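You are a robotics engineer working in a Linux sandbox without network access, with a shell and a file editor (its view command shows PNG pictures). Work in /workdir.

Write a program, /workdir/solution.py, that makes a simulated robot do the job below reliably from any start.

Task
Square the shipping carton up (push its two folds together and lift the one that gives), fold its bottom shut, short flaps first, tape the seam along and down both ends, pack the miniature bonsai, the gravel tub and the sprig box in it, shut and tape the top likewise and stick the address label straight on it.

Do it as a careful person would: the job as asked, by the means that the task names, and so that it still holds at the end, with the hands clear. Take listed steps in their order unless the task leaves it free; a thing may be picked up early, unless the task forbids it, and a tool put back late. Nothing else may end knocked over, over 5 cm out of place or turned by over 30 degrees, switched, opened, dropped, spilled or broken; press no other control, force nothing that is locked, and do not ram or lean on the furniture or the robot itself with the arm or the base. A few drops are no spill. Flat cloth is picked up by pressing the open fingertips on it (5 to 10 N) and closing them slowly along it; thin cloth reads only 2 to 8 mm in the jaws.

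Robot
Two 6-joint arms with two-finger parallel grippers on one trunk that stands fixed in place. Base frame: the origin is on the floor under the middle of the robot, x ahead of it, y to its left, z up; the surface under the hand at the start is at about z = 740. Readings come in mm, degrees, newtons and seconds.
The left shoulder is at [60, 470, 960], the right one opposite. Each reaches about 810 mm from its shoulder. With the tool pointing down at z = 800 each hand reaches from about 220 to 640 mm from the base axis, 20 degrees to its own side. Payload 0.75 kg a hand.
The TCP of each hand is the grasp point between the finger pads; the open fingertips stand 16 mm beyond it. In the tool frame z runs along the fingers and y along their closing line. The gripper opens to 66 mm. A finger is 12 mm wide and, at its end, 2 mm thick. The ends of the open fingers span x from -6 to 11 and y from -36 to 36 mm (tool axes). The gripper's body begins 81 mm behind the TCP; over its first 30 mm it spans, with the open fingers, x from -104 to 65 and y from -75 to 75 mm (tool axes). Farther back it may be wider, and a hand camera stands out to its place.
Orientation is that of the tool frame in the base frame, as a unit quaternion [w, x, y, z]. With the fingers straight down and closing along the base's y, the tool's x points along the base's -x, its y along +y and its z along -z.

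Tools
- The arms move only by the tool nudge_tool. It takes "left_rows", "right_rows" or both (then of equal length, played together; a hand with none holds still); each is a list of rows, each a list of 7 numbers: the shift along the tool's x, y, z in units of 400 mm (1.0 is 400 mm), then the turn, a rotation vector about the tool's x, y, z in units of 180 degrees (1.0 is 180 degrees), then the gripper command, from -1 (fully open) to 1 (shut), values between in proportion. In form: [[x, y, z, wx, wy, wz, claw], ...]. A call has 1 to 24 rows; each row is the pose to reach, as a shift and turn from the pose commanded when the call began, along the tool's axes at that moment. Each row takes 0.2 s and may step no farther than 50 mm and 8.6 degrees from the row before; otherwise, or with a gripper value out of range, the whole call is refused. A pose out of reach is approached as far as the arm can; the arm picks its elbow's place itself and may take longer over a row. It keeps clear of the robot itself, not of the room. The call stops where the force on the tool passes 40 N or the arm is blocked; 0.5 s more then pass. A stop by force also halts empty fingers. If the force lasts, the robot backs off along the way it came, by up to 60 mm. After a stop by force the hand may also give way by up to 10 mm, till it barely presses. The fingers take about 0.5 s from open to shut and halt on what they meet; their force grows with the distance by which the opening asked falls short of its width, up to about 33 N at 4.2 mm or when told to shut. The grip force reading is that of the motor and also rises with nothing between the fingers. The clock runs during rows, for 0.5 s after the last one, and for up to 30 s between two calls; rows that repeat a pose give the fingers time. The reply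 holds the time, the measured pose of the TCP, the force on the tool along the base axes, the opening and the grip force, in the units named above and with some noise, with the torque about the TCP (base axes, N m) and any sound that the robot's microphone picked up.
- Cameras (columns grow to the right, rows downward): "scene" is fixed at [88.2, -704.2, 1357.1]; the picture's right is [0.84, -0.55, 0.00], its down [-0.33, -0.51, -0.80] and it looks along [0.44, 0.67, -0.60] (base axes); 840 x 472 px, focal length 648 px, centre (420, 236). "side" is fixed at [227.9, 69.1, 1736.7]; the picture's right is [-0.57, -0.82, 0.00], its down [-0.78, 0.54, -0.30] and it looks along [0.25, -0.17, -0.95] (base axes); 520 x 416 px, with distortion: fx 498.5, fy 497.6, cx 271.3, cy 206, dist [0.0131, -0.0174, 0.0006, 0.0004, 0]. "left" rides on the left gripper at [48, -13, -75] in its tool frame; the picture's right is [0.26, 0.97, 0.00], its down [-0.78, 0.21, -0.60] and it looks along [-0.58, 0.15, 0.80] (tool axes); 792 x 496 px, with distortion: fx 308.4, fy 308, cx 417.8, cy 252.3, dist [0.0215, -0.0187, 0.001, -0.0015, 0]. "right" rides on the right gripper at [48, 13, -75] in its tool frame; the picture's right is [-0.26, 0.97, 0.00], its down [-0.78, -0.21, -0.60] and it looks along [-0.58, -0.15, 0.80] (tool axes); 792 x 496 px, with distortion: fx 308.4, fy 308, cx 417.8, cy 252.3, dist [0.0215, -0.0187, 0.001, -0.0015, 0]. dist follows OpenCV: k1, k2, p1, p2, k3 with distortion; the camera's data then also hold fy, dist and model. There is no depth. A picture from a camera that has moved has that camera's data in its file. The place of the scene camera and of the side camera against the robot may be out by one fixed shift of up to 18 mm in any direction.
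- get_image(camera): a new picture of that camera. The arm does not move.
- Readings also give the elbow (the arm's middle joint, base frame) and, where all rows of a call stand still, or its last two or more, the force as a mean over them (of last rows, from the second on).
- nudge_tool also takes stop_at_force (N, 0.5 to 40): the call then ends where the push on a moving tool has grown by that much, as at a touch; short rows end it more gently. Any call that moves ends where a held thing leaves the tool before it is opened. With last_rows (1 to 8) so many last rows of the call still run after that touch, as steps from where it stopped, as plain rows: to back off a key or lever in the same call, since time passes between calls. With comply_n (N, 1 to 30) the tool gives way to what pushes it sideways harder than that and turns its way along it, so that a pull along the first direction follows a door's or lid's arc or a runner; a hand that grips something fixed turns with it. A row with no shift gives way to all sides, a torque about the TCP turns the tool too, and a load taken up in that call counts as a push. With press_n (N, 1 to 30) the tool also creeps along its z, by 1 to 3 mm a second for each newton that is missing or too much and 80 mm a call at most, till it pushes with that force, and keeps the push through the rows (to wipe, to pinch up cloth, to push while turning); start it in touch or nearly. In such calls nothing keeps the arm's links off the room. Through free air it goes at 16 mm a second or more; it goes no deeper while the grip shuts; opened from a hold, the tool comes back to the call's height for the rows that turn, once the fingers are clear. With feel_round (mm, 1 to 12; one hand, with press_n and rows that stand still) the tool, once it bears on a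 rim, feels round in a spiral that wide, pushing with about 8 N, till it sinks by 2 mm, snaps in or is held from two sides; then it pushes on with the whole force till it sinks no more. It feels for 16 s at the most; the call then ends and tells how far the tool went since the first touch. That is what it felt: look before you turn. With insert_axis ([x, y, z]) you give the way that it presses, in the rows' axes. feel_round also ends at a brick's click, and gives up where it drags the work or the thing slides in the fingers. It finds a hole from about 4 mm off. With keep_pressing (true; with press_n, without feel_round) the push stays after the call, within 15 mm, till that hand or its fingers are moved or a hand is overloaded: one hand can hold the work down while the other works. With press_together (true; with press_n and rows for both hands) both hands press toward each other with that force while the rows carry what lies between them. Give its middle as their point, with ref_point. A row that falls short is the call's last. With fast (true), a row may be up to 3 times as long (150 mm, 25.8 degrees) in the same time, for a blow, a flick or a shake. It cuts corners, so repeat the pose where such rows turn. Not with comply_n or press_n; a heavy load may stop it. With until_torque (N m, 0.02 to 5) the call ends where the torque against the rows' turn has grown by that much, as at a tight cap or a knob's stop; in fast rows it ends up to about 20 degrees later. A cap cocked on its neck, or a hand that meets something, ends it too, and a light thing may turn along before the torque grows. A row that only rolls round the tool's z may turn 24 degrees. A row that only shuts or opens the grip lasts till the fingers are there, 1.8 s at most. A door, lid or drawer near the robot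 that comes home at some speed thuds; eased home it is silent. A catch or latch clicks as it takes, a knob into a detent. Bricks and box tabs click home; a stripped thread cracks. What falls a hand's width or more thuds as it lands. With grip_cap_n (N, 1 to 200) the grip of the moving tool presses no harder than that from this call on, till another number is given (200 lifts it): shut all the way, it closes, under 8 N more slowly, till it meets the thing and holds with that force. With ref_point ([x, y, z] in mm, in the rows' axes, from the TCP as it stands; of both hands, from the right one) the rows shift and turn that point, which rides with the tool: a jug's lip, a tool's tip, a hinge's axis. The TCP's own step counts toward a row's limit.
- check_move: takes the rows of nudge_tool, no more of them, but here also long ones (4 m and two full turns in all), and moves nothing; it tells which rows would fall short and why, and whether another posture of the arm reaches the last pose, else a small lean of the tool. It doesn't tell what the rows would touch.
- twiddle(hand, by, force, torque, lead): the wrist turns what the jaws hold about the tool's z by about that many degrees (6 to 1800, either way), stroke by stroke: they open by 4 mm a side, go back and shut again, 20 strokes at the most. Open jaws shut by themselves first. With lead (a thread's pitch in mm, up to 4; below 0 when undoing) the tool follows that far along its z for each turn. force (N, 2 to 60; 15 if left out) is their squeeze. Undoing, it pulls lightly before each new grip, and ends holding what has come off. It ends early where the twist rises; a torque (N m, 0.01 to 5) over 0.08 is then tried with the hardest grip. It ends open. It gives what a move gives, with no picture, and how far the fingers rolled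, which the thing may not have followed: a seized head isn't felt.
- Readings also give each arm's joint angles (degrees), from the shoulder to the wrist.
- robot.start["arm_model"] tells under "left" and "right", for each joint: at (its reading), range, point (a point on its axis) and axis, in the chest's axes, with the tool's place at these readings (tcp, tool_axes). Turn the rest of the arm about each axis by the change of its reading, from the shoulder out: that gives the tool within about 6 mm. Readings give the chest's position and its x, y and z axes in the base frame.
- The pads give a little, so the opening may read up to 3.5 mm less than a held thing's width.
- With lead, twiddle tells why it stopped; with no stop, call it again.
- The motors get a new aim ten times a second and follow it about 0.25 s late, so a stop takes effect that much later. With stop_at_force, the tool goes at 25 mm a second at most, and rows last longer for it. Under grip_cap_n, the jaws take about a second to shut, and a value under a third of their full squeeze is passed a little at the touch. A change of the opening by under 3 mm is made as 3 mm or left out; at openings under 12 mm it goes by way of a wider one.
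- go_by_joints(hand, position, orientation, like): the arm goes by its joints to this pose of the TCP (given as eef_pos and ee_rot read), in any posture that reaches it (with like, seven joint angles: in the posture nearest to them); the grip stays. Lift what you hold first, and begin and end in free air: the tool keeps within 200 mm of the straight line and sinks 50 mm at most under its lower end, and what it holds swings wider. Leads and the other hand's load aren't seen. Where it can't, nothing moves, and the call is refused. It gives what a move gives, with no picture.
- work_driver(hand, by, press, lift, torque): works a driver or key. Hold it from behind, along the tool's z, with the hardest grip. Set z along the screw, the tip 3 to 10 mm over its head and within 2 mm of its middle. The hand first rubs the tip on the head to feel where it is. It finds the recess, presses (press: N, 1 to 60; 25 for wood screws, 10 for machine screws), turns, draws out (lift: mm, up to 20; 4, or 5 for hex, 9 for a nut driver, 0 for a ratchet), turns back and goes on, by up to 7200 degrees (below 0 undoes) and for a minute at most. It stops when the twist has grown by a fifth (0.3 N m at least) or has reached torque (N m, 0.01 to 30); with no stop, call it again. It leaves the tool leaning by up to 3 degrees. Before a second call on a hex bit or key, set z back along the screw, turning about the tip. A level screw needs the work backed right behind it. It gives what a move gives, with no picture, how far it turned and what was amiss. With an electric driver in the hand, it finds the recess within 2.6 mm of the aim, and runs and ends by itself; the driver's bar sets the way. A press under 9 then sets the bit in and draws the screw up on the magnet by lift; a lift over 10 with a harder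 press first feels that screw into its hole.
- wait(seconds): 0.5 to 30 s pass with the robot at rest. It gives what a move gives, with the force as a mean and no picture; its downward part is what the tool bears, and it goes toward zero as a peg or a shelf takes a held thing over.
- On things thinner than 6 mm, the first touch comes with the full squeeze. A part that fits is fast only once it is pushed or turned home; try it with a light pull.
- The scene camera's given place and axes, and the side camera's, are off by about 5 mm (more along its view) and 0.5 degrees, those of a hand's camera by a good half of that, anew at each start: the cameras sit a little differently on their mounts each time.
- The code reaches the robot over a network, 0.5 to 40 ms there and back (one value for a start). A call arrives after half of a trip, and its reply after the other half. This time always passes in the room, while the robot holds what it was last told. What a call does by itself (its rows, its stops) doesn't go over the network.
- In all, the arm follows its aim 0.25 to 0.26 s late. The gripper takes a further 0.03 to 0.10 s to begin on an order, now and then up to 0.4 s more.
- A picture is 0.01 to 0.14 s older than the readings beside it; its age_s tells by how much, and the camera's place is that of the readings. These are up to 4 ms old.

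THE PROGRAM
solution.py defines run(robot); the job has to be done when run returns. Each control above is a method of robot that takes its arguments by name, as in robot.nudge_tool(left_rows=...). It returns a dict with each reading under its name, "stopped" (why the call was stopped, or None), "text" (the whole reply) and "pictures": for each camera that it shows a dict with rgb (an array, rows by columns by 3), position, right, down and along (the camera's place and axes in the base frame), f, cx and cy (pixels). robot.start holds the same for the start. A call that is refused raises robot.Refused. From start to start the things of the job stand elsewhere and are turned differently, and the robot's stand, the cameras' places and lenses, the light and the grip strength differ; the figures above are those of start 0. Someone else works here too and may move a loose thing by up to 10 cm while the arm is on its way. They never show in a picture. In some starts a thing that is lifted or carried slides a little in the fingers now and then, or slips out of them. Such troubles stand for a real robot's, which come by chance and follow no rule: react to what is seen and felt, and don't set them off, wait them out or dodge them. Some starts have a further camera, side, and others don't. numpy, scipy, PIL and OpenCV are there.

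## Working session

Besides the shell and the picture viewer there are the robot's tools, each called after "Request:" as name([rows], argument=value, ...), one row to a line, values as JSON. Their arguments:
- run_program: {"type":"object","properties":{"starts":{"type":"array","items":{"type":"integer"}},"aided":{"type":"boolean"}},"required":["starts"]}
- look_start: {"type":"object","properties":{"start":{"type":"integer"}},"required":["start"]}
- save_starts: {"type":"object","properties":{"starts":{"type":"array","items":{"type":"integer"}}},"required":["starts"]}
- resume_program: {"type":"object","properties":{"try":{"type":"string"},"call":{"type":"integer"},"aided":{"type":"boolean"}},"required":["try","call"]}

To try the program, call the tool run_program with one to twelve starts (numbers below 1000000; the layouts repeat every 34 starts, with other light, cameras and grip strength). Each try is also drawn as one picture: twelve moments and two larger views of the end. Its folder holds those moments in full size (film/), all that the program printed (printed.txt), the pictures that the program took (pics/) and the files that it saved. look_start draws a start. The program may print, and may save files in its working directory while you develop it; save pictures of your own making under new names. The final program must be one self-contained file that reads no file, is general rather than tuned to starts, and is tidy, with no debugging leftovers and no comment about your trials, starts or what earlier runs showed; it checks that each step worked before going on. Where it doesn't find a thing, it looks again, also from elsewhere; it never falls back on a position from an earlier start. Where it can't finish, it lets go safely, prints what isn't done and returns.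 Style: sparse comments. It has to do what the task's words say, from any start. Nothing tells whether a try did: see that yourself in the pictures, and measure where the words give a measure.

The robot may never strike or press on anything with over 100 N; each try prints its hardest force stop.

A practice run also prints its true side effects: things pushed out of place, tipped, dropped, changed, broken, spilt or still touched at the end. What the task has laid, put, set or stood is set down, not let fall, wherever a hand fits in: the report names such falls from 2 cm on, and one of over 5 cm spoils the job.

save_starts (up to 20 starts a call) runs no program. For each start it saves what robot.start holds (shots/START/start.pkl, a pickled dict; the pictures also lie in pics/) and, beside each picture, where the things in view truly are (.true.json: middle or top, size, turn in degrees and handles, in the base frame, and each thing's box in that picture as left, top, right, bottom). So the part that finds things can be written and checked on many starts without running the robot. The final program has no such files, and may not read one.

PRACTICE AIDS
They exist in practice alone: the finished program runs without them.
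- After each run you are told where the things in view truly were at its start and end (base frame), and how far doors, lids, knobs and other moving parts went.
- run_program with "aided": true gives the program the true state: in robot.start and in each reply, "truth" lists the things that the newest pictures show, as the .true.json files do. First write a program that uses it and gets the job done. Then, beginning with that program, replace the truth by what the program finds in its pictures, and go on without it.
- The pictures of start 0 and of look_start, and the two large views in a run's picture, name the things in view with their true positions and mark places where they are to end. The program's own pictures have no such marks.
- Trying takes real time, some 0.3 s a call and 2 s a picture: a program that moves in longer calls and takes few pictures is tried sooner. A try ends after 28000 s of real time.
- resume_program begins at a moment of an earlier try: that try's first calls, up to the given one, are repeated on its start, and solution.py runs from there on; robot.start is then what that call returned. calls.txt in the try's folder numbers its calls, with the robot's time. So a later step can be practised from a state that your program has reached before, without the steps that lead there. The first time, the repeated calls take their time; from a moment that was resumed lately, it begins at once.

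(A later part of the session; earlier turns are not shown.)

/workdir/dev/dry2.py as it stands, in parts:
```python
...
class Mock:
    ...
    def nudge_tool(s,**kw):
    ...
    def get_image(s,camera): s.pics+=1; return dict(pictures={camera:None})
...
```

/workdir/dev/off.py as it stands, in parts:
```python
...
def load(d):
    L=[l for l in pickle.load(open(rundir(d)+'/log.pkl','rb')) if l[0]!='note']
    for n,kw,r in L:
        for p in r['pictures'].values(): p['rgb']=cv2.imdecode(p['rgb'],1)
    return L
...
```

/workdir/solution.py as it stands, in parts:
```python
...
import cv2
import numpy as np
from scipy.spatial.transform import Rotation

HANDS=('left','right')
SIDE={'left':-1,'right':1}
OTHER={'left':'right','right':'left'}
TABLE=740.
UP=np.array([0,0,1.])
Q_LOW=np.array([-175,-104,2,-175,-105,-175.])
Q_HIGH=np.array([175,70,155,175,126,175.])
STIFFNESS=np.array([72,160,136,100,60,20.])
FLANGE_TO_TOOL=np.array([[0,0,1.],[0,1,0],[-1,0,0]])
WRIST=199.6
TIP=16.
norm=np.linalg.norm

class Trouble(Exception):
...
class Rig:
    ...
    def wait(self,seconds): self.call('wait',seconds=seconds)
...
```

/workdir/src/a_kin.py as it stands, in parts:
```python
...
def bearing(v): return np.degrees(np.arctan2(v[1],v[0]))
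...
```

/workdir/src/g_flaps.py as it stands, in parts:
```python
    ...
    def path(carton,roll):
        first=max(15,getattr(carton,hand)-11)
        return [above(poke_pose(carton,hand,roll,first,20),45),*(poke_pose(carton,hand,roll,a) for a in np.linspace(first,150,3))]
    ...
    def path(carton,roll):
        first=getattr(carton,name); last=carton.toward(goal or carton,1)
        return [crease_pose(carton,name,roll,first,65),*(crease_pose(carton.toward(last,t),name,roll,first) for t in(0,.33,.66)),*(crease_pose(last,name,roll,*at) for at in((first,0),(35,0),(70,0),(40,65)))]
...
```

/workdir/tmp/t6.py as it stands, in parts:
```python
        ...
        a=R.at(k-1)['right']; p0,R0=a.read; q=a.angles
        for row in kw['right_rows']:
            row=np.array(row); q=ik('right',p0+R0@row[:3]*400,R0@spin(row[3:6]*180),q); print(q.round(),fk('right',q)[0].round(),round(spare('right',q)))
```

```bash
cd /workdir && cat src/j_turn.py src/k_pack.py src/l_label.py src/y_run.py dev/hook.py; cat tmp/v.py
```

```text
#: Turning the carton over
DIAGONAL=34.7
def cage_pose(hand,centre,head,angle,roll):
    """An open hand round one upright edge of the carton, which is turned by an angle about its level diagonal."""
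    toward=-level(head)*SIDE[hand]; M=spin(-level(head)*angle); R=M@orient(bearing(toward),22*cos(angle),roll)
    return by_tip(centre-toward*111.8-M@cross(UP,toward)*9.9-R[:,0]*6*np.clip(R[:,0]@toward*5,-1,1),R)
def caged_path(carton,goal,hand,roll):
    """The hand's way while it helps to turn the carton over at the goal, or else to slide it there."""
    first,start=carton.head-DIAGONAL,carton.at(0,0,-11)
    if goal.closed_below==carton.closed_below: return [cage_pose(hand,state.at(0,0,-11),state.head-DIAGONAL,0,roll) for state in(carton.toward(goal,t) for t in np.linspace(0,1,13))]
    last,end=goal.head+DIAGONAL,goal.at(0,0,11); path=[cage_pose(hand,start+UP*z,first,0,roll) for z in(0,15,30,50)]
    for t in np.linspace(0,1,31)[1:]: path.append(cage_pose(hand,spot(start+(end-start)*t,171+30*sin(180*t)-25*t*t),first+(last-first)*t,180*t,roll))
    return path+[cage_pose(hand,end+UP*z,last,180,roll) for z in(55,35,20,10,4,0)]
def drawn_back(pose,back,up=0.): return pose[0]-level(bearing(pose[1][:,2]))*back+UP*up,pose[1]
def cage_move(hand,start=None,goal=None):
    """A hand's part in moving the shut carton, for that carton as its start or else as its goal."""
    def path(carton,roll):
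        poses=caged_path(start or carton,goal or carton,hand,roll)
        return [drawn_back(poses[0],45),*poses[::3],drawn_back(poses[-1],55,25)]
    return Move(hand,path,(180,0),56)
def carry_caged(rig,goal):
    """Moves the shut carton, holding it by two opposite upright edges."""
    carton,*rolls=approach(rig,*(cage_move(hand,goal=goal) for hand in HANDS)); paths={hand:caged_path(carton,goal,hand,roll) for hand,roll in zip(HANDS,rolls)}
    rig.move_both({h:drawn_back(paths[h][0],5) for h in HANDS},15); rig.settle(*HANDS)
    for part in([0,0,0],[1,2,3],*np.array_split(range(4,len(paths['left'])),4)):
        across=unit(paths['right'][part[-1]][0]-paths['left'][part[-1]][0])
        for hand in HANDS: rig[hand].exert(UP*.6-across*SIDE[hand]*6); rig[hand].held='carton'
        rig.play({h:[paths[h][k] for k in part] for h in HANDS}); DBG_LOOK(part[-1])
    for hand in HANDS: rig[hand].exert(); rig[hand].held=None
    rig.move_both({h:drawn_back(paths[h][-1],55,25) for h in HANDS},12); expect(rig,goal); track(rig)
UPRIGHT=Carton(385,5,-95,closed_below=True)
def turn_over(rig):
    """Turns the carton onto its taped bottom."""
    if rig.carton.closed_below: return
    within_reach(rig,[cage_move(hand,goal=UPRIGHT) for hand in HANDS],taping_place); later=packing_place(rig)
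    carry_caged(rig,station(rig,[*(cage_move(hand,start=rig.carton) for hand in HANDS),*(splay_move(hand,later) for hand in HANDS)],UPRIGHT,range(340,446,15),range(-100,51,15),range(-110,-79,5)))

#: Packing
SLOTS={'sprig box':(-62,0,7.5),'gravel tub':(79,180,7.5),'bonsai':(12,180,3.5)}
SPLAYED={'left':'back','right':'front'}
def splay_pose(carton,hand,style,angle,back=0.):
    """A hand pinching the top edge of a long flap."""
    lean,roll=style; upward=UP*cos(angle)-carton.wall(SPLAYED[hand])[1]*sin(angle); along=-SIDE[hand]*carton.d
    return carton.flap(SPLAYED[hand],angle,66+back,0,np.interp(lean,[35,55],[20,45])*SIDE[hand]),frame(along*sin(lean)-upward*cos(lean),cross(upward,along))@rz(roll)
def splay_move(hand,goal=None):
    def path(carton,style):
        first=getattr(carton,SPLAYED[hand]); last=carton.toward(goal or carton,1)
        return [splay_pose(carton,hand,style,first,35),splay_pose(carton,hand,style,first),*(splay_pose(last,hand,style,angle) for angle in(first,-22,-45))]
    return Move(hand,path,list(product((55,45,35),(0,180))),44)
def in_carton(carton,name,place,style,u):
    """An item's place in the carton, with the heading that spares the wrist a long turn."""
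    head=place[2]+bearing(carton.mid-shoulder('left'))-bearing(spot(place)-shoulder('left'))
    return np.array([*carton.at(u,0,0)[:2],head+wrap(carton.head+SLOTS[name][1]-style[0]-head)])
def lowering(carton,name,place,style):
    """From over the rim to the carton's floor, passing clear of the end walls."""
    u,_,floor=SLOTS[name]; clear=np.clip(u,-52,68)
    return [above(grasp_pose(in_carton(carton,name,place,style,u),style),z) for u,z in((min(clear,20),200),(clear,130),(clear,floor+14),(u,floor+4),(u,floor))]
def packing(carton,name,place,style):
    over=in_carton(carton,name,place,style,np.clip(SLOTS[name][0],-52,20))
    return [*(above(grasp_pose(place,style),z) for z in(0,100)),*carrying(place,over,style,200)]
def pack_move(rig,name,place):
    def path(carton,style): return [grasp_pose(place,style,95),*packing(carton,name,place,style)[::2],*lowering(carton,name,place,style)[:3]]
    return Move('left',path,grasp_styles('left',name,place,True),66,(name,))
def packing_place(rig):
    splayed=Carton(375,25,-80,closed_below=True).but(front=-20,back=-20)
    return station(rig,[*(pack_move(rig,name,rig.places[name]) for name in ITEMS if name in rig.things),*map(splay_move,HANDS),*FLAP_MOVES],splayed,range(345,466,15),range(-20,101,15),range(-100,-64,5))
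def splay(rig):
    """Carries the carton to where it is packed and bends its long flaps outward, to let the gripper in."""
    goal=packing_place(rig); within_reach(rig,[splay_move(hand,goal) for hand in HANDS],packing_place); carton,*styles=approach(rig,*(splay_move(hand,goal) for hand in HANDS)); goal=carton.toward(goal.but(shear=carton.shear),1)
    def poses(state,t=0.,back=0.): return {h:splay_pose(state,h,style,getattr(carton,SPLAYED[h])*(1-t)-45*t,back) for h,style in zip(HANDS,styles)}
    def follow(steps): rig.play({h:[step[h] for step in steps] for h in HANDS})
    rig.move_both(poses(carton,0,30)); rig.settle(*HANDS); rig.move_both(poses(carton),15); rig.settle(*HANDS); pinch(rig,HANDS)
    follow([poses(carton.toward(goal,t)) for t in np.linspace(0,1,int(apart(carton,goal)/12)+2)[1:]])
    for hand in HANDS: out=goal.wall(SPLAYED[hand])[1]; rig[hand].exert(out*3-UP*2,cross(UP,out)*.35)
    follow([poses(goal,t) for t in np.linspace(0,1,10)[1:]]); rig.wait(5); DBG_LOOK('splayed')
    for hand in HANDS: rig[hand].exert(); rig[hand].held=None
    follow([poses(goal,t) for t in np.linspace(1,.45,6)[1:]]); rig.grip(HANDS,24,3); rig.move_both(poses(goal,.45,50),15); expect(rig,goal.but(front=-20,back=-20))
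    rest(rig,'right'); carton=track(rig,loose=('front','back'))
    if max(carton.front,carton.back)>-10: raise Trouble('the long flaps do not stay out')
def is_packed(rig,name):
    """Whether the item's colour is seen inside the carton."""
    carton=rig.carton; points=np.array([[carton.at(u,v,-20) for u in range(-100,101,5)] for v in range(-65,66,5)])
    def seen(views): return any((view.past(carton).votes(THINGS[name].marks[0][0],points)[0]>0).sum()>25 for view in views)
    return seen(rig.look('left')) or seen(look_at(rig,'left',carton.mid,distances=(330,400),downs=(88,78)))
def pack(rig,name):
    within_reach(rig,[pack_move(rig,name,rig.places[name])],packing_place); style,=take(rig,'left',name,lambda place:pack_move(rig,name,place).best(rig,rig.carton)[1:]); place=rig.places[name]
    path=packing(rig.carton,name,place,style); rig.move('left',*path[2],step=20); rig.play({'left':path[3:]}); rig.settle('left',tolerance=2,tries=2)
    carton=track(rig,('right',)); path=lowering(carton,name,place,style); rig.move('left',*path[0]); rig.move('left',*path[1],step=20); rig.settle('left'); DBG_LOOK('in',of=name,cam='left')
    rig.move('left',*path[2],step=10); rig.settle('left'); DBG_LOOK('low',of=name,cam='left'); set_down(rig,'left',path[4]); DBG(MISS('left'))
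    rig.move('left',*path[2]); rig.move('left',*path[1],step=25); rig.move('left',*path[0],step=25); DBG_LOOK('out',inside=name,cam='left')
    if not is_packed(rig,name): raise Trouble(f'the {name} is not in the carton')
    rig.packed.append(name)
def pack_all(rig):
    for name in ITEMS:
        if name not in rig.packed: pack(rig,name)

#: Labelling
LABEL_V=-22.
def peel_pose(place,roll,back=0.,up=0.):
    """The left hand at the label's free end, one finger under it."""
    return by_tip(spot(place,75+up)-level(place[2]+90)*(44+back),orient(place[2]+90,20,roll))
def peeling(place,roll): return [peel_pose(place,roll,*at) for at in((60,0),(0,0),(10,8),(25,25),(45,45),(70,70),(100,110))]
def lay_pose(carton,roll,height,back=0.):
    """The left hand on the arc that lays the hanging label down, far end first."""
    return by_tip(carton.at(55-np.sqrt(101**2-min(height,54)**2)-back,LABEL_V,carton.TOP+height),orient(carton.head,20,roll))
def dab_pose(carton,roll,u,up=0.): return by_tip(carton.at(u,LABEL_V,carton.TOP+2+up),orient(carton.head+180,72,roll))
LABEL_MOVES=[Move('left',lambda carton,roll:[lay_pose(carton,roll,*at) for at in((110,0),(6,0),(9,60))],(-90,)),
 Move('right',lambda carton,roll:[dab_pose(carton,roll,*at) for at in((100,75),(48,0),(-48,0))],(0,180),30)]
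def peel_label(rig):
    place,_=close_in(rig,'left','label',lambda place:-90,peeling,36); DBG(place,TRUE('label')); rig.move('left',*peel_pose(place,-90,28),step=12); rig.settle('left'); rig.move('left',*peel_pose(place,-90),step=8); rig.settle('left'); rig.grip(['left'],0)
    rig['left'].hold('label',(0,0,50,45),(0,20,90,45)); DBG_LOOK('grip',of='label',cam='left')
    for pose in peeling(place,-90)[2:]: rig.move('left',*pose,step=5)
    DBG_LOOK('peeled',of='label',cam='left')
def holds_label(rig):
    """Whether the label is seen to hang from the left hand's fingers."""
    p,R=rig['left'].pose; way=orient(bearing(R[:,2]),35)[:,2]
    points=np.array([[p+R[:,2]*TIP+way*ahead+R[:,0]*across for ahead in range(15,76,5)] for across in range(-28,29,4)])
    votes,known=np.sum([view.votes('white',points) for view in rig.look('right','scene')],(0,2,3)); DBG('hanging',votes,known)
    return votes>-.4*known
def dab(rig,roll,u):
    carton,right=rig.carton,rig['right']; right.exert(); rig.move('right',*dab_pose(carton,roll,u,14)); rig.settle('right',tolerance=2,tries=1)
    right.exert(-UP*5); rig.move('right',*dab_pose(carton,roll,u),step=5)
def stick_label(rig):
    """Lays the label on the carton with the left hand and presses it on with the right."""
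    left=rig['left']
    if rig.label_laid: _,other=approach(rig,LABEL_MOVES[1])
    else:
        if not left.held: within_reach(rig,LABEL_MOVES,taping_place); peel_label(rig)
        carton,roll,other=approach(rig,*LABEL_MOVES); DBG_LOOK('over',inside='label',cam='right')
        if not holds_label(rig): left.hold(None); raise Trouble('the label is not in the hand')
        rig.move('left',*lay_pose(carton,roll,68)); rig.settle('left')
        for height in(50,35,20,6): rig.move('left',*lay_pose(carton,roll,height),step=4); rig.settle('left',tries=1)
        dab(rig,other,46); rig.label_laid=True; left.hold(None); rig.withdraw(right=UP*14); dab(rig,other,5)
        rig.move('left',*lay_pose(carton,roll,9),12); rig.grip(['left'],12); rig.move('left',*lay_pose(carton,roll,9,60),step=5); rig.move('left',*lay_pose(carton,roll,80,110))
    for u in(-25,-48): rig.withdraw(right=UP*14); dab(rig,other,u)
    rig.withdraw(right=UP*90); check_label(rig)
def check_label(rig):
    carton=rig.carton; views=look_at(rig,'right',carton.at(0,LABEL_V,carton.TOP),distances=(240,300)); carton=track(rig)
    def label(x): return placed([('white',brick((-58,-38.3,0),(58,38.3,.5)))],carton.at(x[0],x[1],carton.TOP),rz(carton.head+x[2]))
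    (u,v,askew),share,_=fit(views+rig.look('scene'),label,(0,LABEL_V,0),(20,20,10),(40,20,10,5,4)); DBG('label',u,v,askew,share*100,INSIDE('label'))
    if share<.5 or abs(askew)>8: raise Trouble('the label is not seen to lie straight on the carton')

#: The job
def taping_place(rig):
    carrying=[cage_move(hand,start=rig.carton) for hand in HANDS] if rig.carton.front>70 else[carry_move(rig.carton)]
    later=LABEL_MOVES if rig.carton.closed_below else[cage_move(hand,goal=UPRIGHT) for hand in HANDS]
    return station(rig,[*carrying,HOLD_MOVE,*STROKE_MOVES,*later],rig.carton.but(x=380,y=-175,head=-50,shear=90),range(345,466,15),range(-210,-104,15),range(-65,-34,5))
def fold_flaps(rig):
    """Folds the short flaps in, then the long ones, and brings the carton to where it is taped."""
    if rig.carton.back<BENT:
        if not rig.carton.closed_below and abs(rig.carton.shear-90)>8: square(rig)
        within_reach(rig,FLAP_MOVES,packing_place if rig.carton.closed_below else shear_bench); fold_short_flaps(rig); crease(rig,'back')
        rig['right'].hold(None); rig.withdraw(right=UP*60+rig.carton.d*25); rest(rig,'right'); expect(rig,rig.carton.but(right=85)); track(rig)
    if rig.carton.front<BENT: crease(rig,'front',taping_place(rig))
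def tape(rig):
    fold_flaps(rig); within_reach(rig,(HOLD_MOVE,*STROKE_MOVES),taping_place); hold_shut(rig)
    if min(move.best(rig,rig.carton)[0] for move in STROKE_MOVES)<-7: raise Trouble('the carton has slid out of reach')
    take_gun(rig); lay_tape(rig)
def finish(rig):
    for hand in HANDS: rest(rig,hand)
def let_go(rig):
    """Frees the hands from the carton, draws them clear and puts back what they hold."""
    top=max(origin[2]+(centres+halves)[:,2].max() for name,(origin,_,centres,halves) in rig.things.items() if name!='leaflet')
    for hand,arm in rig.arms.items():
        arm.exert(); arm.goal=None
        if arm.held=='carton': arm.hold(None)
    for hand in HANDS:
        with suppress(Trouble): rig[hand].held or rig.grip([hand],max(rig[hand].gap,46))
    for shift in(lambda arm:UP*12-arm.pose[1][:,2]*45*(not arm.held),lambda arm:UP*np.clip(top+70-arm.pose[0][2],0,250)):
        for hand,arm in rig.arms.items():
            with suppress(Trouble): rig.withdraw(**{hand:shift(arm)})
    for hand,arm in rig.arms.items():
        with suppress(Trouble):
            if arm.held in ITEMS: put_back(rig,hand)
            if arm.held=='tape gun': put_gun(rig)
            rest(rig,hand)
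def recover(rig):
    """After a failed step: clears the hands, then looks at the carton and for whatever has slipped out."""
    let_go(rig)
    if rig.carton is None: return
    review(rig)
    for name in THINGS:
        if name in rig.things or name in rig.packed or name in(arm.held for arm in rig.arms.values()): continue
        if name in ITEMS and rig.carton.closed_below and is_packed(rig,name): rig.packed.append(name)
        else: find(rig,name)
STEPS=(('find the things',survey),('make room for the carton',make_room),('open the carton',open_tube),('stand it up',stand_up),('square it',square),
 ('fold the bottom flaps',fold_flaps),('tape the bottom',tape),('put the tape gun back',put_gun),('turn the carton over',turn_over),('spread the top flaps',splay),('pack the items',pack_all),
 ('fold the top flaps',fold_flaps),('tape the top',tape),('put the tape gun back again',put_gun),('stick the label on',stick_label),('move the hands clear',finish))
ATTEMPTS=5
def run(robot):
    rig=Rig(robot)
    for number,(name,step) in enumerate(STEPS):
        if DBG_SKIP(rig,number): continue
        for attempt in range(ATTEMPTS):
            try:
                if attempt: recover(rig)
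                step(rig); break
            except Exception as trouble: print(f'Trouble in the step "{name}": {trouble}'); DBG_TRACE()
        else:
            with suppress(Exception): let_go(rig)
            print('Not done:',', '.join(name for name,_ in STEPS[number:-1])); return
    print('The carton is packed, taped and labelled.')

# ---- dev hooks ----
import sys,pickle,io,base64,traceback
class Log:
    def __init__(s,robot): s.r=robot; s.start=dict(robot.start,pictures={h:dict(position=[0,0,0],right=[1,0,0],down=[0,1,0],along=[0,0,1]) for h in HANDS}) if STATE else robot.start; s.Refused=robot.Refused; s.log=[('start',{},robot.start)]; s.truth={}; s.take(robot.start)
    def take(s,r):
        if 'truth' in r: s.now={t['name'].replace('shipping carton ','').replace('shipping ',''):t for t in r['truth']}; s.truth.update(s.now)
    def __getattr__(s,n):
        def f(**kw):
            r=getattr(s.r,n)(**kw); s.take(r); s.log.append((n,kw,dict(r,pictures={c:dict(p,rgb=cv2.imencode('.jpg',p['rgb'],[1,96])[1]) for c,p in r.get('pictures',{}).items()}))); return r
        return f
    now={}
class Pk(pickle.Pickler):
    def persistent_id(s,o):
        if isinstance(o,type) and o.__module__==Rig.__module__: return o.__name__
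        if isinstance(o,Log): return 'ROBOT'
class Un(pickle.Unpickler):
    def persistent_load(s,n): return globals()[n]
SNAP={}; ROBOT=None; RIG=None
def ncall(): return OFFSET+len(ROBOT.log)-1
def fmt(x):
    if isinstance(x,Carton): return '<%.0f,%.0f,%.1f s%.1f%s %s>'%(x.x,x.y,x.head,x.shear,'L'*x.lying+'B'*x.closed_below,fmt(np.array([x.left,x.right,x.front,x.back])))
    if isinstance(x,dict): return ' '.join(f'{k}={fmt(v)}' for k,v in x.items())
    if isinstance(x,(np.ndarray,list,tuple)): return ','.join(fmt(v) for v in x)
    if isinstance(x,(float,np.floating)): return ('%.1f'%x).replace('-0.0','0').replace('.0','') if abs(x)<20 else '%.0f'%x
    return str(x)
def DBG(*a): print(ncall(),*map(fmt,a))
def DBG_TRACE(): print(*[l.strip().split(', ')[-1][3:]+':'+l.split('line ')[1].split(',')[0] for l in traceback.format_exc().split('\n') if l.strip().startswith('File')][1:])
def TRUE(name='carton'):
    T=ROBOT.now
    if name!='carton':
        t=next((t for n,t in T.items() if name in n and 'feeder' not in n),None); return '|T '+(fmt(t['centre'])+' y%.0f t%s'%(t['yaw'],t.get('tilt')) if t else '-')
    c=T.get('carton'); k=T.get('back wall'); o='|T '
    if c: o+=fmt((np.array(c['centre'][:2])+k['centre'][:2])/2 if k and c['centre'][2]>760 else c['centre'][:2])+' y%.0f t%s '%(c['yaw'],c['tilt'])
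    return o+' '.join(''.join(w[0] if w!='back' else 'k' for w in n.split()[:2])+'%.0f'%T[n]['now'] for n in sorted(T) if 'now' in T[n] and abs(T[n]['now'])>=1 and n not in('back wall','right wall') and('wall' in n or 'flap' in n) and not(n.split()[1]=='bottom' and 'left top flap' in T and RIG.carton and RIG.carton.closed_below))
def MISS(*hands): return ' '.join(h[0]+':'+fmt(RIG[h].miss) for h in hands or HANDS)
def DBG_SKIP(rig,number):
    global RIG; RIG=rig
    if number<FIRST: return True
    if number==FIRST and STATE:
        vars(rig).update(vars(Un(io.BytesIO(base64.b64decode(STATE))).load()))
    f=io.BytesIO(); Pk(f).dump(rig); SNAP[number]=(ncall(),f.getvalue())
    if number>LAST: raise SystemExit
    print(f'== {number} {STEPS[number][0]} #{ncall()}')
real_run=run
def run(robot):
    global ROBOT
    old=sys.stdout; sys.stdout=open('out.txt','w'); ROBOT=Log(robot)
    try:
        real_run(ROBOT); f=io.BytesIO(); Pk(f).dump(RIG); SNAP.setdefault(len(STEPS),(ncall(),f.getvalue()))
    except SystemExit: pass
    except Exception: print(traceback.format_exc(limit=-3))
    finally:
        n,kw,r=ROBOT.log[0]; ROBOT.log[0]=(n,kw,dict(r,pictures={c:dict(p,rgb=cv2.imencode('.jpg',p['rgb'],[1,96])[1]) for c,p in r.get('pictures',{}).items()}))
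        pickle.dump(ROBOT.log,open('log.pkl','wb')); pickle.dump(SNAP,open('state.pkl','wb')); print('end',ncall(),ROBOT.log[-1][2].get('t')); sys.stdout.close(); sys.stdout=old
def DBG_LOOK(*a,cam='scene',of=None,inside=None): ROBOT.get_image(camera=cam); DBG(*a,MISS(),INSIDE(inside) if inside else TRUE(of or 'carton'))
def INSIDE(name):
    T=ROBOT.truth; t=next((t for n,t in T.items() if name in n and 'feeder' not in n),None); c,k=T['carton'],T['back wall']; mid=(np.array(c['centre'])+k['centre'])/2; d=RIG.carton.head+wrap(c['yaw']-RIG.carton.head,180)
    return '|uvz '+fmt((np.array(t['centre'])-mid)@rz(d))+' y%.0f t%s'%(wrap(t['yaw']-d,90),t.get('tilt'))+('' if any(name in n for n in ROBOT.now) else ' OLD')
import sys; sys.path.insert(0,'/workdir/dev'); from off import *
import io
def state(run,n):
    class Un(pickle.Unpickler):
        def persistent_load(s,n): return None if n=='ROBOT' else globals()[n]
    return Un(io.BytesIO(pickle.load(open(rundir(run)+'/state.pkl','rb'))[n][1])).load()
class Run:
    "R=Run(name); R.view(call) -> View (R.rig's arms stand as at that call); R.T(call) -> truth; R.pics = {call: cam}"
    def __init__(s,run):
        s.name=run; s.S=pickle.load(open(rundir(run)+'/state.pkl','rb')); s.rig=state(run,max(s.S)); s.off=s.S[min(s.S)][0]; s.L=pickle.load(open(rundir(run)+'/log.pkl','rb'))
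        s.pics={i+s.off:kw['camera'] for i,(n,kw,r) in enumerate(s.L) if n=='get_image'}; s.out=open(rundir(run)+'/out.txt').read().split('\n')
    def reading(s,k): return next(r for n,kw,r in s.L[k-s.off::-1] if 'left_eef_pos' in r)
    def at(s,k):
        for a in s.rig.arms.values(): a.update(s.reading(k))
        return s.rig
    def view(s,k):
        c=s.pics[k]; p=s.L[k-s.off][2]['pictures'][c]; return View(s.at(k),c,dict(p,rgb=cv2.imdecode(p['rgb'],1)))
    def T(s,k): return names(s.L[k-s.off][2])
    def snap(s,k): return state(s.name,max(n for n,(c,_) in s.S.items() if c<=k))
def pic(v,gain=1): return np.clip(v.rgb*gain,0,255).astype(np.uint8)[...,::-1].copy()
if __name__=='__main__':
    # v.py run cols width calls...   |   v.py run a b
    R=Run(sys.argv[1])
    if len(sys.argv)==4: print(*[f'{k}{c[0]}' for k,c in R.pics.items() if int(sys.argv[2])<=k<=int(sys.argv[3])])
    else: mont([pic(R.view(int(k))) for k in sys.argv[4:]],int(sys.argv[2]),int(sys.argv[3]))
```

```bash
cd /workdir && ./out 093_start10 . 170 | sed -n '/== 9/,/Trouble.*left the tool/p' | grep -v track
```

```text
== 9 spread the top flaps #573
573 station <375,70,-95.0 s90.0B 0,0,-20,-20> 13.9 10,10,8.6,10,10,10,10,10,10,10,10
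597 pinch 2.2,2.4
601 splayed l:-2.1,0.5,-2.1 r:-3.1,1.3,-1.8 |T 379,74 y-95 t90 kt-46 ft-45 lw88
== 10 pack the items #612
616 take sprig box 383,310,91 |T 387,311,757 y-89 t0 180,0,36,20
620 opening 36
Trouble in the step "pack the items": the sprig box was missed
pack_all:1257 pack:1248 take:760
642 review <378,76,-94.4 s91.8B 55,0.1,-19.9,-21> 97 |T 383,78 y-94 t90 kt-20 ft-20 lt52 lw88
651 take sprig box 339,350,271 |T 343,350,757 y-89 t0 0,0,36,20
654 opening 49
667 in l:0.4,0.6,-0.2 r:1.2,1.1,-0.5 |T 387,128,886 y-94 t3
669 low l:-0.7,-0.3,0.3 r:1.3,1.4,-0.2 |T 386,126,796 y-94 t50
672 l:-1.8,0.6,-1.6
676 out l:2.3,-1.2,-5.6 r:1.4,2,0.2 |uvz 63,1,-32 y1 t180
681 take gravel tub 493,309,0 |T 497,310,771 y134 t0 340,21,58,0
685 opening 49
697 in l:0.3,0.3,-0.5 r:1.7,2.9,0.3 |T 377,41,904 y-122 t1
703 low l:0.9,0.6,-0.9 r:1.7,3,0.2 |T 378,39,813 y-122 t0
706 l:-4.3,8.4,-10.2
710 out l:-2.2,6.5,-18.6 r:1.7,3.1,0.1 |uvz 71,0.9,16 y-25 t0
715 take bonsai 552,237,0 |T 557,240,783 y108 t0 120,2,34,0
720 opening 52
733 in l:-1.1,0.6,-1 r:1.9,3.1,-0.3 |T 368,92,910 y76 t0
739 low l:0.8,-1.1,2.5 r:1.9,3.2,-0.4 |T 370,101,819 y73 t11
Trouble in the step "pack the items": stopped in row 1 (left hand): the force on the tool passed its limit at 47 N (the readings are from after the stop); the commanded p
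pack_all:1257 pack:1251 set_down:764 move:214 play:208
767 review <365,100,-91.5 s91.8B 55,-0.9,-20,-23> 95 |T 370,102 y-91 t90 kt-20 ft-23 lt71 lw88 rt-2
770 take bonsai 553,240,0 |T 557,243,783 y106 t0 140,2,34,0
774 opening 53
790 in l:-0.6,0.3,-0.7 r:5,-0.2,2 |T 368,91,910 y54 t0
Trouble in the step "pack the items": stopped in row 12 (left hand): the held thing left the tool; the commanded pose is now the measured one
```

```bash
cd /workdir && for s in 11 2 7 8 31; do ./out 093_start${s} 'Trouble|review|Not done|packed, t|label -?[0-9]|not found|^end' 160 | head -12; done; ls runs | tail -9
```

```text
# runs/093_start11
Trouble in the step "turn the carton over": stopped in row 3 (left hand): the held thing left the tool; the commanded pose is now the measured one
592 review <385,8,-97.0 s90.7 90,80,91,91> 93 |T 460,2 y-97 t90 lb90 lw90
Trouble in the step "turn the carton over": stopped in row 3 (left hand): the held thing left the tool; the commanded pose is now the measured one
686 review <387,6,-96.8 s89.2 80,81,95,90> 93 |T 309,16 y-97 t90 kb90 fb90 lb90 lt1 lw90 rb90 rt1
1244 label -4.9 -24 -0.7 99 |uvz -3.7,-23,58 y-1 t0
The carton is packed, taped and labelled.
end 1247 1538.7
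# runs/093_start2
Trouble in the step "make room for the carton": stopped in row 6 (left hand): the held thing left the tool; the commanded pose is now the measured one
130 review <456,-105,-90.0 s1.9L 0,0,0,0> 99 |T 450,-105 y-90 t0 
Trouble in the step "pack the items": stopped in row 5 (left hand): the held thing left the tool; the commanded pose is now the measured one
646 review <359,98,-100.7 s92.3B 0.2,0.7,-21,-21> 98 |T 353,97 y-101 t90 kt-20 ft-21 lw88
Trouble in the step "pack the items": stopped in row 5 (left hand): the held thing left the tool; the commanded pose is now the measured one
681 review <359,98,-100.6 s92.6B 0.1,0,-20,-21> 97 |T 353,97 y-101 t90 kt-20 ft-21 lw88
1190 label -1.9 -21 -0.2 100 |uvz -2.5,-21,58 y-1 t0
The carton is packed, taped and labelled.
end 1196 1455.1
# runs/093_start7
Trouble in the step "fold the top flaps": the left short flap does not stay down
791 review <334,46,-97.9 s92.7B 56,94,-20,-21> 97 |T 332,41 y-98 t90 kt-20 ft-21 lt86 lw87 rt62
Trouble in the step "fold the top flaps": the left short flap does not stay down
875 review <322,36,-95.2 s92.6B 56,94,-20,-21> 95 |T 396,27 y-96 t90 kt-20 ft-21 lt86 lw87 rt64
Trouble in the step "fold the top flaps": the left short flap does not stay down
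960 review <311,28,-92.7 s92.6B 56,94,-21,-21> 95 |T 385,21 y-93 t90 kt-20 ft-21 lt86 lw87 rt64
1329 label -4.5 -19.4 -0.4 100 |uvz -4.3,-19.7,58 y0 t0
The carton is packed, taped and labelled.
end 1335 1815.6
# runs/093_start8
1072 label -4.6 -22 -0.6 99 |uvz -7,-22,58 y0 t0
The carton is packed, taped and labelled.
end 1078 1218.4
# runs/093_start31
Trouble in the step "find the things": the views of the flat carton do not agree
Trouble in the step "find the things": the views of the flat carton do not agree
Trouble in the step "open the carton": left hand out of reach, approached as far as the arm can: row 4 (row 4: the arm would meet the robot's body; short by 4.0
253 review <479,-124,-88.0 s1.8L 0,0,0,0> 90 |T 485,-122 y-89 t0 
1216 label -4.2 -22 0 93 |uvz -4.8,-23,58 y0 t0
The carton is packed, taped and labelled.
end 1222 1493.6
092_start9
093_start10
093_start11
093_start12
093_start13
093_start2
093_start31
093_start7
093_start8
```

```bash
cd /workdir && ls runs/093_start12 runs/093_start12/film | head -40; cat runs/093_start12/printed.txt | head; ./out 093_start12 . 170 | sed -n '/== 6/,/Trouble/p' | grep -v track; ./out 093_start13 . 170 | sed -n '/== 12/,/Trouble/p' | grep -v 'track\|hold'
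```

```text
runs/093_start12:
calls.txt
film
film.png
log.pkl
out.txt
pics
printed.txt
solution.py
state.pkl

runs/093_start12/film:
00_0s.png
01_177s.png
02_390s.png
03_536s.png
04_643s.png
05_698s.png
06_767s.png
07_822s.png
08_835s.png
09_859s.png
10_907s.png
11_931s.png
== 6 tape the bottom #401
417 hold 56 0.8 l:0,0.8,3.4
419 hold 53 1.6 l:-1.7,-0.5,4
421 hold 49 2.4 l:-1.1,-0.1,3.6
423 hold 44 3 l:-2,-0.3,2.5
424 hold 42 4.3 l:-1.5,-0.5,6.2
426 hold 30 4.3 l:-0.6,0.5,-0.4
427 hold 18.3 4.3 l:-2.3,-0.5,0.3
428 hold 6.9 4.4 l:-2.2,-0.4,0.5
429 hold 4.4 6.7 l:-2.9,-2,10.7
437 gun 459,-548,24 50,0 |T 468,-537,769 y25 t0
448 opening 22
Trouble in the step "tape the bottom": stopped in row 6 (right hand): the held thing left the tool; the commanded pose is now the measured one
== 12 tape the top #1111
1143 gun 589,-402,-0.3 65,0 |T 591,-396,769 y0 t0
1153 opening 22
1156 142,12,141,0,0 rol 152,-52,91 grip -41,-15.8,1.3,61,0.1,-0.1 89 trim 0,0,0 rips 0 
1161 142,12,141,0,0 rol 137,-17.7,27 grip -40,-15.6,2.3,67,0,4.2 60 trim 0,0,0 rips 0 
1167 126,12,141,-8,0 rol 124,8.7,8.6 grip -39,-16.3,3.8,64,0,-1.9 57 trim 0,-0.1,-3.1 rips 0 
1175 126,44,131,-8,0 rol 127,3.1,23 grip -42,-16.3,6,64,0.2,-10.4 72 trim 0,2.4,-3.1 rips 3 snap
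1187 99,78,124,0,0 rol 98,-6.8,81 grip -42,-17.2,6.9,66,0,-5.1 65 trim 1,0.2,-0.5 rips 3 snap
1190 99,69,124,0,-2 rol 90,-6.4,78 grip -42,-17.1,5.3,67,-0.1,0.3 63 trim 0.4,1.1,0 rips 3 snap
1192 99,69,124,0,-4 rol 88,-13.1,76 grip -44,-16.7,5.3,72,-0.1,4.8 63 trim 1.3,0,0 rips 4 snap
1196 88,69,121,0,-8 rol 83,-14.7,72 grip -44,-17.1,5.8,77,0,10.6 54 trim -1.7,0,0 rips 5 snap
1225 -10,69,91,0,-8 rol -42,2.3,69 grip -42,-16.1,1.2,74,0,11 54 trim 5,7,0 rips 11 snap
Trouble in the step "tape the top": the right hand cannot reach [ 402. -186. 1053.]
```

```bash
cd /workdir && cat > tmp/a1.py <<'E'
import sys; sys.path.insert(0,'tmp'); from v import *
R=Run(sys.argv[1]); a,b=int(sys.argv[2]),int(sys.argv[3]); h=sys.argv[4]
for k in range(a,b+1):
    n,kw,r=R.L[k-R.off]
    if n=='get_image': print(k,'pic',kw['camera'],[(t['name'],np.round(t['centre']),t['yaw'],t.get('tilt')) for t in r.get('truth',[]) if len(sys.argv)>5 and sys.argv[5] in t['name']]); continue
    w,x,y,z=r[h+'_ee_rot']; M=Rotation.from_quat([x,y,z,w]).as_matrix()
    print(k,n[:5],''.join(x[0]+str(len(v)) for x,v in kw.items() if x.endswith('rows')),'t%.0f'%r['t'],np.round(r[h+'_eef_pos']).astype(int),'z%.0f/%.0f'%(bearing(M[:,2]),np.degrees(np.arcsin(-M[2,2]))),'F',np.round(r[h+'_force']).astype(int),'o%.0f'%r[h+'_opening'],(r.get('stopped') or '')[:60],r.get('heard') or '')
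E
python3 tmp/a1.py 093_start12 447 455 right gun; python3 tmp/a1.py 093_start13 1222 1240 right gun
```

```text
447 nudge r1 t622 [ 433 -606  775] z16/49 F [-1  0 -2] o50  
448 nudge r5 t623 [ 434 -607  775] z16/49 F [ 0 -2  0] o22  
449 nudge r10 t626 [ 438 -597  934] z19/46 F [ 1  0 -7] o22  
450 nudge r13 t628 [ 494 -564  988] z29/40 F [ 0  0 -1] o0 stopped in row 6 (right hand): the held thing left the tool; thud
451 nudge l4 t630 [ 494 -564  988] z29/40 F [ 0 -1 -1] o0  
452 nudge r4 t631 [ 495 -564  990] z29/40 F [ 1  0 -2] o66  
453 nudge l3 t632 [ 495 -564  990] z29/40 F [-1 -1 -3] o66  
454 nudge r3 t633 [ 469 -578 1040] z29/39 F [-1  0 -3] o66  
455 nudge l1 t634 [ 469 -578 1040] z29/39 F [ 0  1 -1] o66  
1222 nudge l1 t1743 [ 406 -211 1044] z38/15 F [ 2  1 -2] o24  
1223 nudge l1 t1744 [ 406 -211 1044] z38/15 F [ 2  0 -2] o24  
1224 nudge l2 t1745 [ 406 -211 1044] z38/16 F [ 2  0 -2] o24  
1225 pic right [('red tape gun', array([ 407., -197.,  996.]), 126.0, 90)]
1226 nudge r1 t1746 [ 406 -208 1053] z38/14 F [ 1  0 -8] o22  
1227 nudge r6 t1747 [ 552 -370 1156] z43/12 F [-5  0 -6] o22  snap
1228 nudge l5 t1749 [ 552 -370 1155] z43/12 F [-5  1 -6] o22  
1229 nudge l4 t1750 [ 552 -370 1155] z43/12 F [-5  0 -6] o22  
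1230 nudge l3 t1751 [ 552 -370 1155] z43/12 F [-3  1 -5] o22  
1231 nudge r1 t1752 [ 552 -370 1158] z43/13 F [-1  0 -6] o22  
1232 nudge l1 t1753 [ 552 -370 1158] z44/13 F [ 2  0 -7] o22  
1233 nudge r1 t1753 [ 552 -370 1158] z44/13 F [ 0  0 -8] o22  
1234 nudge l16 t1757 [ 551 -370 1160] z44/13 F [ 0  0 -6] o22  
1235 nudge r13 t1760 [ 542 -389 1028] z36/42 F [-1  0  0] o0 stopped in row 8 (right hand): the held thing left the tool; thud
1236 pic scene [('red tape gun', array([ 641., -469.,  767.]), -165.0, 176)]
1237 go_by  t1761 [ 542 -389 1028] z36/42 F [0 1 0] o0  
1238 nudge l13 t1764 [ 542 -389 1028] z36/42 F [0 1 0] o0  
1239 pic left [('red tape gun', array([ 642., -471.,  767.]), -165.0, 176)]
1240 nudge l14 t1767 [ 542 -389 1028] z36/42 F [0 0 1] o0  
```

View /workdir/runs/093_start12/film/11_931s.png

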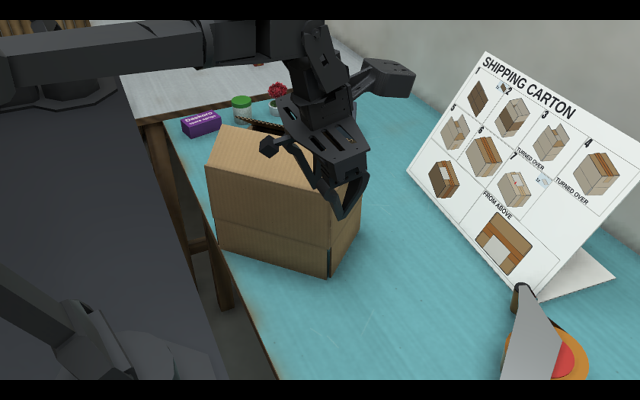

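```bash
cd /workdir && ./out 093_start13 . 170 | sed -n '/== 6/,/== 8/p' | grep -v 'track\|hold' | cut -c1-120; for d in runs/09[0-3]*; do echo $(basename $d) $(grep -E '^[0-9]+ gun [0-9]' $d/out.txt | awk '{print $3,$4}') $(grep -E '142,12,141' $d/out.txt | awk '{print $6}' | cut -d, -f4 | tr '\n' ' '); done
```

```text
== 6 tape the bottom #334
371 gun 585,-401,-0.5 50,-6 |T 586,-394,769 y0 t0
379 opening 22
383 142,12,141,0,0 rol 152,1.6,84 grip -42,-16.2,1.6,44,0.1,-0.2 88 trim 0,0,0 rips 0 
389 142,12,141,0,0 rol 142,1.4,13.4 grip -42,-15.2,1.5,44,0,-0.1 64 trim 0,0,0 rips 0 
395 126,12,141,-8,0 rol 126,2.4,6.2 grip -43,-13.6,-1.1,42,-0.2,-6.7 50 trim 0,1.9,-1.6 rips 1 
403 126,44,131,-8,0 rol 125,0.2,44 grip -44,-13.3,-1.4,41,-0.2,-7.1 59 trim 0,6.2,0.6 rips 3 
415 99,78,124,0,0 rol 106,1.3,71 grip -44,-14.6,-0.9,41,-0.3,-4.9 71 trim 2,0.9,1 rips 3 
418 99,69,124,0,-2 rol 104,1.1,67 grip -44,-14.6,-1,41,-0.2,-4.9 73 trim 1.9,0.1,0 rips 3 
420 99,69,124,0,-4 rol 101,-0.7,67 grip -43,-14.8,-0.5,41,-0.2,-3.6 76 trim 1.1,0,0 rips 3 
422 99,69,124,0,-6 rol 96,5.1,68 grip -44,-15.4,0.9,40,-0.1,-0.1 79 trim 0.6,0.3,0 rips 4 
426 88,69,121,0,-8 rol 87,2.1,68 grip -44,-16.3,1.3,39,0,2.1 91 trim 0.7,0.1,0 rips 5 
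455 -10,69,91,0,-8 rol -22,0.6,68 grip -44,-17.3,1.6,39,0,2.7 97 trim 5.1,7.1,0 rips 10 
469 -70,69,67,0,-8 rol -69,-1.6,67 grip -43,-16.7,0.2,39,0,-0.7 87 trim -1.6,4.6,0 rips 13 
475 -91,69,58,0,-8 rol -88,1.8,68 grip -41,-16.1,-0.5,38,-0.1,-3.6 93 trim -2.1,4.2,0 rips 14 
493 -134,44,33,0,0 rol -132,2.4,44 grip -43,-17.5,0.3,38,0,-0.2 69 trim 3.3,5.8,2.6 rips 15 
496 -126,44,33,2,0 rol -125,-1.8,45 grip -43,-17.9,0.7,38,0,0.2 65 trim 0,6,3.9 rips 15 
498 -126,44,33,4,0 rol -125,-1.1,46 grip -44,-18.1,0.6,38,0,1.2 62 trim 0,6.5,3.4 rips 15 
500 -126,44,33,6,0 rol -124,-0.4,44 grip -45,-18.9,1.6,38,0,3.1 79 trim 0,7.5,2.8 rips 16 
505 -126,32,32,8,0 rol -121,8.1,29 grip -47,-20,2.9,35,0,5.3 72 trim 0,8,3.2 rips 17 
511 -126,12,32,8,0 rol -121,-2.1,12.4 grip -47,-20,3.2,36,0,5.4 77 trim 0,8,0.9 rips 18 
519 -126,12,56,7,0 rol -127,-16.1,12.5 grip -45,-19.6,1.4,39,-0.1,7 92 trim 0,8,5.3 rips 18 snap
== 7 put the tape gun back #529
539 gun back 4.3,-1.2,0.1 |T 591,-396,769 y0 t0
== 8 turn the carton over #539
090_start1 417,-505,10.7 50,0 48 33 64 73
090_start2
090_start3 470,-572,-12.6 50,12 47 47
090_start4
090_start5 451,-513,-0.9 50,6 456,-517,-1.3 50,6 43 44 40 45
090_start7 472,-449,9.9 50,6 43 46
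091_start1 410,-511,8.9 50,0 414,-511,8.3 50,0 406,-526,6.4 50,0 49 49 50 50
091_start2 469,-506,9.9 50,0 479,-506,9.7 50,0 478,-505,9.8 50,0 477,-506,9.5 50,0 33 33
091_start3 472,-575,-11.8 50,12 479,-576,-11.1 50,6 483,-576,-10.6 50,6 46 47 42 43 46 47
091_start4 508,-498,-3.3 50,12 516,-501,-1.1 50,12 39 39 35 35
091_start7 472,-451,10.2 50,6 477,-451,10.5 50,6 479,-451,10.3 50,6 45 45
091_start8
092_start0 553,-473,10.9 50,0 557,-471,10.9 50,0 51 51 50 50
092_start10
092_start11 513,-409,9.5 50,12 49 49
092_start2 469,-506,10 50,0 34 34
092_start6 465,-508,19.4 50,0 470,-507,19.4 50,0 33 32 33 33
092_start7 471,-451,10.3 50,6 46 46
092_start8 612,-568,10.1 50,0 617,-567,10.1 50,0 34 34
092_start9 507,-505,6.8 50,0 510,-505,6.9 50,0 35 35 35 35
093_start10 534,-498,5.6 50,6 33 33
093_start11 513,-410,9.7 50,12 520,-412,8.9 50,12 46 46 48 48
093_start12 459,-548,24 50,0
093_start13 585,-401,-0.5 50,-6 589,-402,-0.3 65,0 44 44 61 67
093_start2 469,-506,10.1 50,0 474,-505,10.3 50,0 34 34 33 33
093_start31 588,-513,4.4 50,6 594,-511,3.3 50,6 45 45 44 44
093_start7 471,-451,10.3 50,6 477,-453,10 50,6 46 46 46 47
093_start8 612,-569,10 50,0 614,-569,9.9 50,0 35 35 34 34
```

```bash
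cd /workdir && cat > tmp/a2.py <<'E'
import sys,glob,os,pickle,numpy as np
for d in sorted(glob.glob('runs/09[0-3]*')):
    try: L=pickle.load(open(d+'/log.pkl','rb'))
    except Exception as e: continue
    g=[max([r.get(h+'_grasp_force',0) for n,kw,r in L]) for h in('left','right')]
    ev=[]
    for k,(n,kw,r) in enumerate(L):
        s=r.get('stopped') or ''
        if 'left the tool' in s:
            h='left' if '(left' in s else 'right'; j=k-1
            while h+'_opening' not in L[j][2]: j-=1
            i=j
            while i>0 and(h+'_opening' not in L[i][2] or abs(L[i][2][h+'_opening']-L[j][2][h+'_opening'])<3): i-=1
            i+=1
            while h+'_opening' not in L[i][2]: i+=1
            ev.append('%d%s o%.0f dt%.1f d%s %s'%(k,h[0],L[j][2][h+'_opening'],r['t']-L[i][2]['t'],np.round(np.array(r[h+'_eef_pos'])-L[i][2][h+'_eef_pos']).astype(int),r.get('heard') or ''))
    print(os.path.basename(d),g,ev)
E
python3 tmp/a2.py
```

```text
090_start1 [33.6, 34.0] []
090_start2 [9.6, 9.0] ['95r o52 dt3.0 d[-60  14  26] ']
090_start3 [33.6, 33.6] []
090_start4 [23.4, 23.2] []
090_start5 [33.7, 33.8] []
090_start7 [27.7, 27.6] []
091_start1 [33.6, 33.8] ['929r o22 dt2.3 d[ 2  1 86] ']
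091_start2 [23.7, 23.8] ['861l o12 dt2.4 d[ -4   0 -28] ']
091_start3 [33.6, 33.9] []
091_start4 [23.7, 23.9] []
091_start7 [27.8, 27.4] []
091_start8 [0.3, 0.2] []
092_start0 [33.7, 33.8] []
092_start10 [9.9, 0.3] []
092_start11 [33.4, 33.8] ['711l o53 dt1.7 d[  2   1 109] ']
092_start2 [23.7, 23.8] []
092_start6 [21.7, 21.8] []
092_start7 [27.4, 27.6] []
092_start8 [21.6, 21.8] ['845r o22 dt2.6 d[  2  -2 119] ']
092_start9 [23.5, 23.9] []
093_start10 [33.6, 33.7] ['791l o53 dt20.8 d[-192 -157   20] ']
093_start11 [33.6, 33.7] ['565l o57 dt33.8 d[-214  127 -174] ', '659l o57 dt80.9 d[-182  -10  -42] ']
093_start12 [33.4, 33.5] ['450r o22 dt4.9 d[ 60  43 213] thud']
093_start13 [24.5, 24.9] ['1235r o22 dt22.9 d[ 134 -177  -16] thud']
093_start2 [24.1, 23.9] ['108l o52 dt2.2 d[  1  -1 110] ', '624l o49 dt1.4 d[ 0 -1 87] ', '659l o49 dt1.8 d[ 2  0 88] ']
093_start31 [26.7, 26.7] []
093_start7 [27.8, 27.7] []
093_start8 [21.9, 21.8] []
```

```bash
cd /workdir && cp solution.py bak/sol_dev_093.py && cat > tmp/mkx.py <<'E'
import pickle,numpy as np
L=pickle.load(open('runs/093_start12/log.pkl','rb'))
rows=L[450][1]['right_rows']; print(np.round(np.array(rows)[:7]*[400,400,400,180,180,180,1],1))
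open('solution.py','w').write(f'''
import numpy as np
from scipy.spatial.transform import Rotation
ROWS={rows!r}
def run(robot):
    w,x,y,z=robot.start['right_ee_rot']; M=Rotation.from_quat([x,y,z,w]).as_matrix()
    def rep(tag,r): print(tag,round(r['t'],1),np.round(r['right_eef_pos']),r['right_opening'],r['right_grasp_force'],r['stopped']); return r
    def truth(): print([(np.round(t['centre']),t['yaw'],t.get('tilt')) for t in robot.get_image(camera='right')['truth'] if 'gun' in t['name']])
    truth()
    for k in range(2):
        for s in(-1,1):
            d=M.T@np.array([0,0,s*10.])/400
            rep('ud',robot.nudge_tool(right_rows=[[*map(float,d*(i+1)),0,0,0,1] for i in range(8)]))
    rep('wait',robot.wait(seconds=3)); truth()
    rep('go',robot.nudge_tool(right_rows=ROWS)); truth()
''')
E
python3 tmp/mkx.py
```

```text
[[  3.1  -2.8   8.3   2.2  -0.9  -5.6   1. ]
 [ 18.5  -6.   10.5   3.5   0.4 -12.5   1. ]
 [ 33.7  -9.7  12.3   4.7   1.8 -19.4   1. ]
 [ 48.8 -14.1  13.9   5.9   3.2 -26.3   1. ]
 [ 63.6 -19.   15.2   6.9   4.8 -33.2   1. ]
 [ 78.1 -24.5  16.2   7.9   6.5 -40.1   1. ]
 [ 92.3 -30.6  16.9   8.7   8.2 -46.9   1. ]]
```

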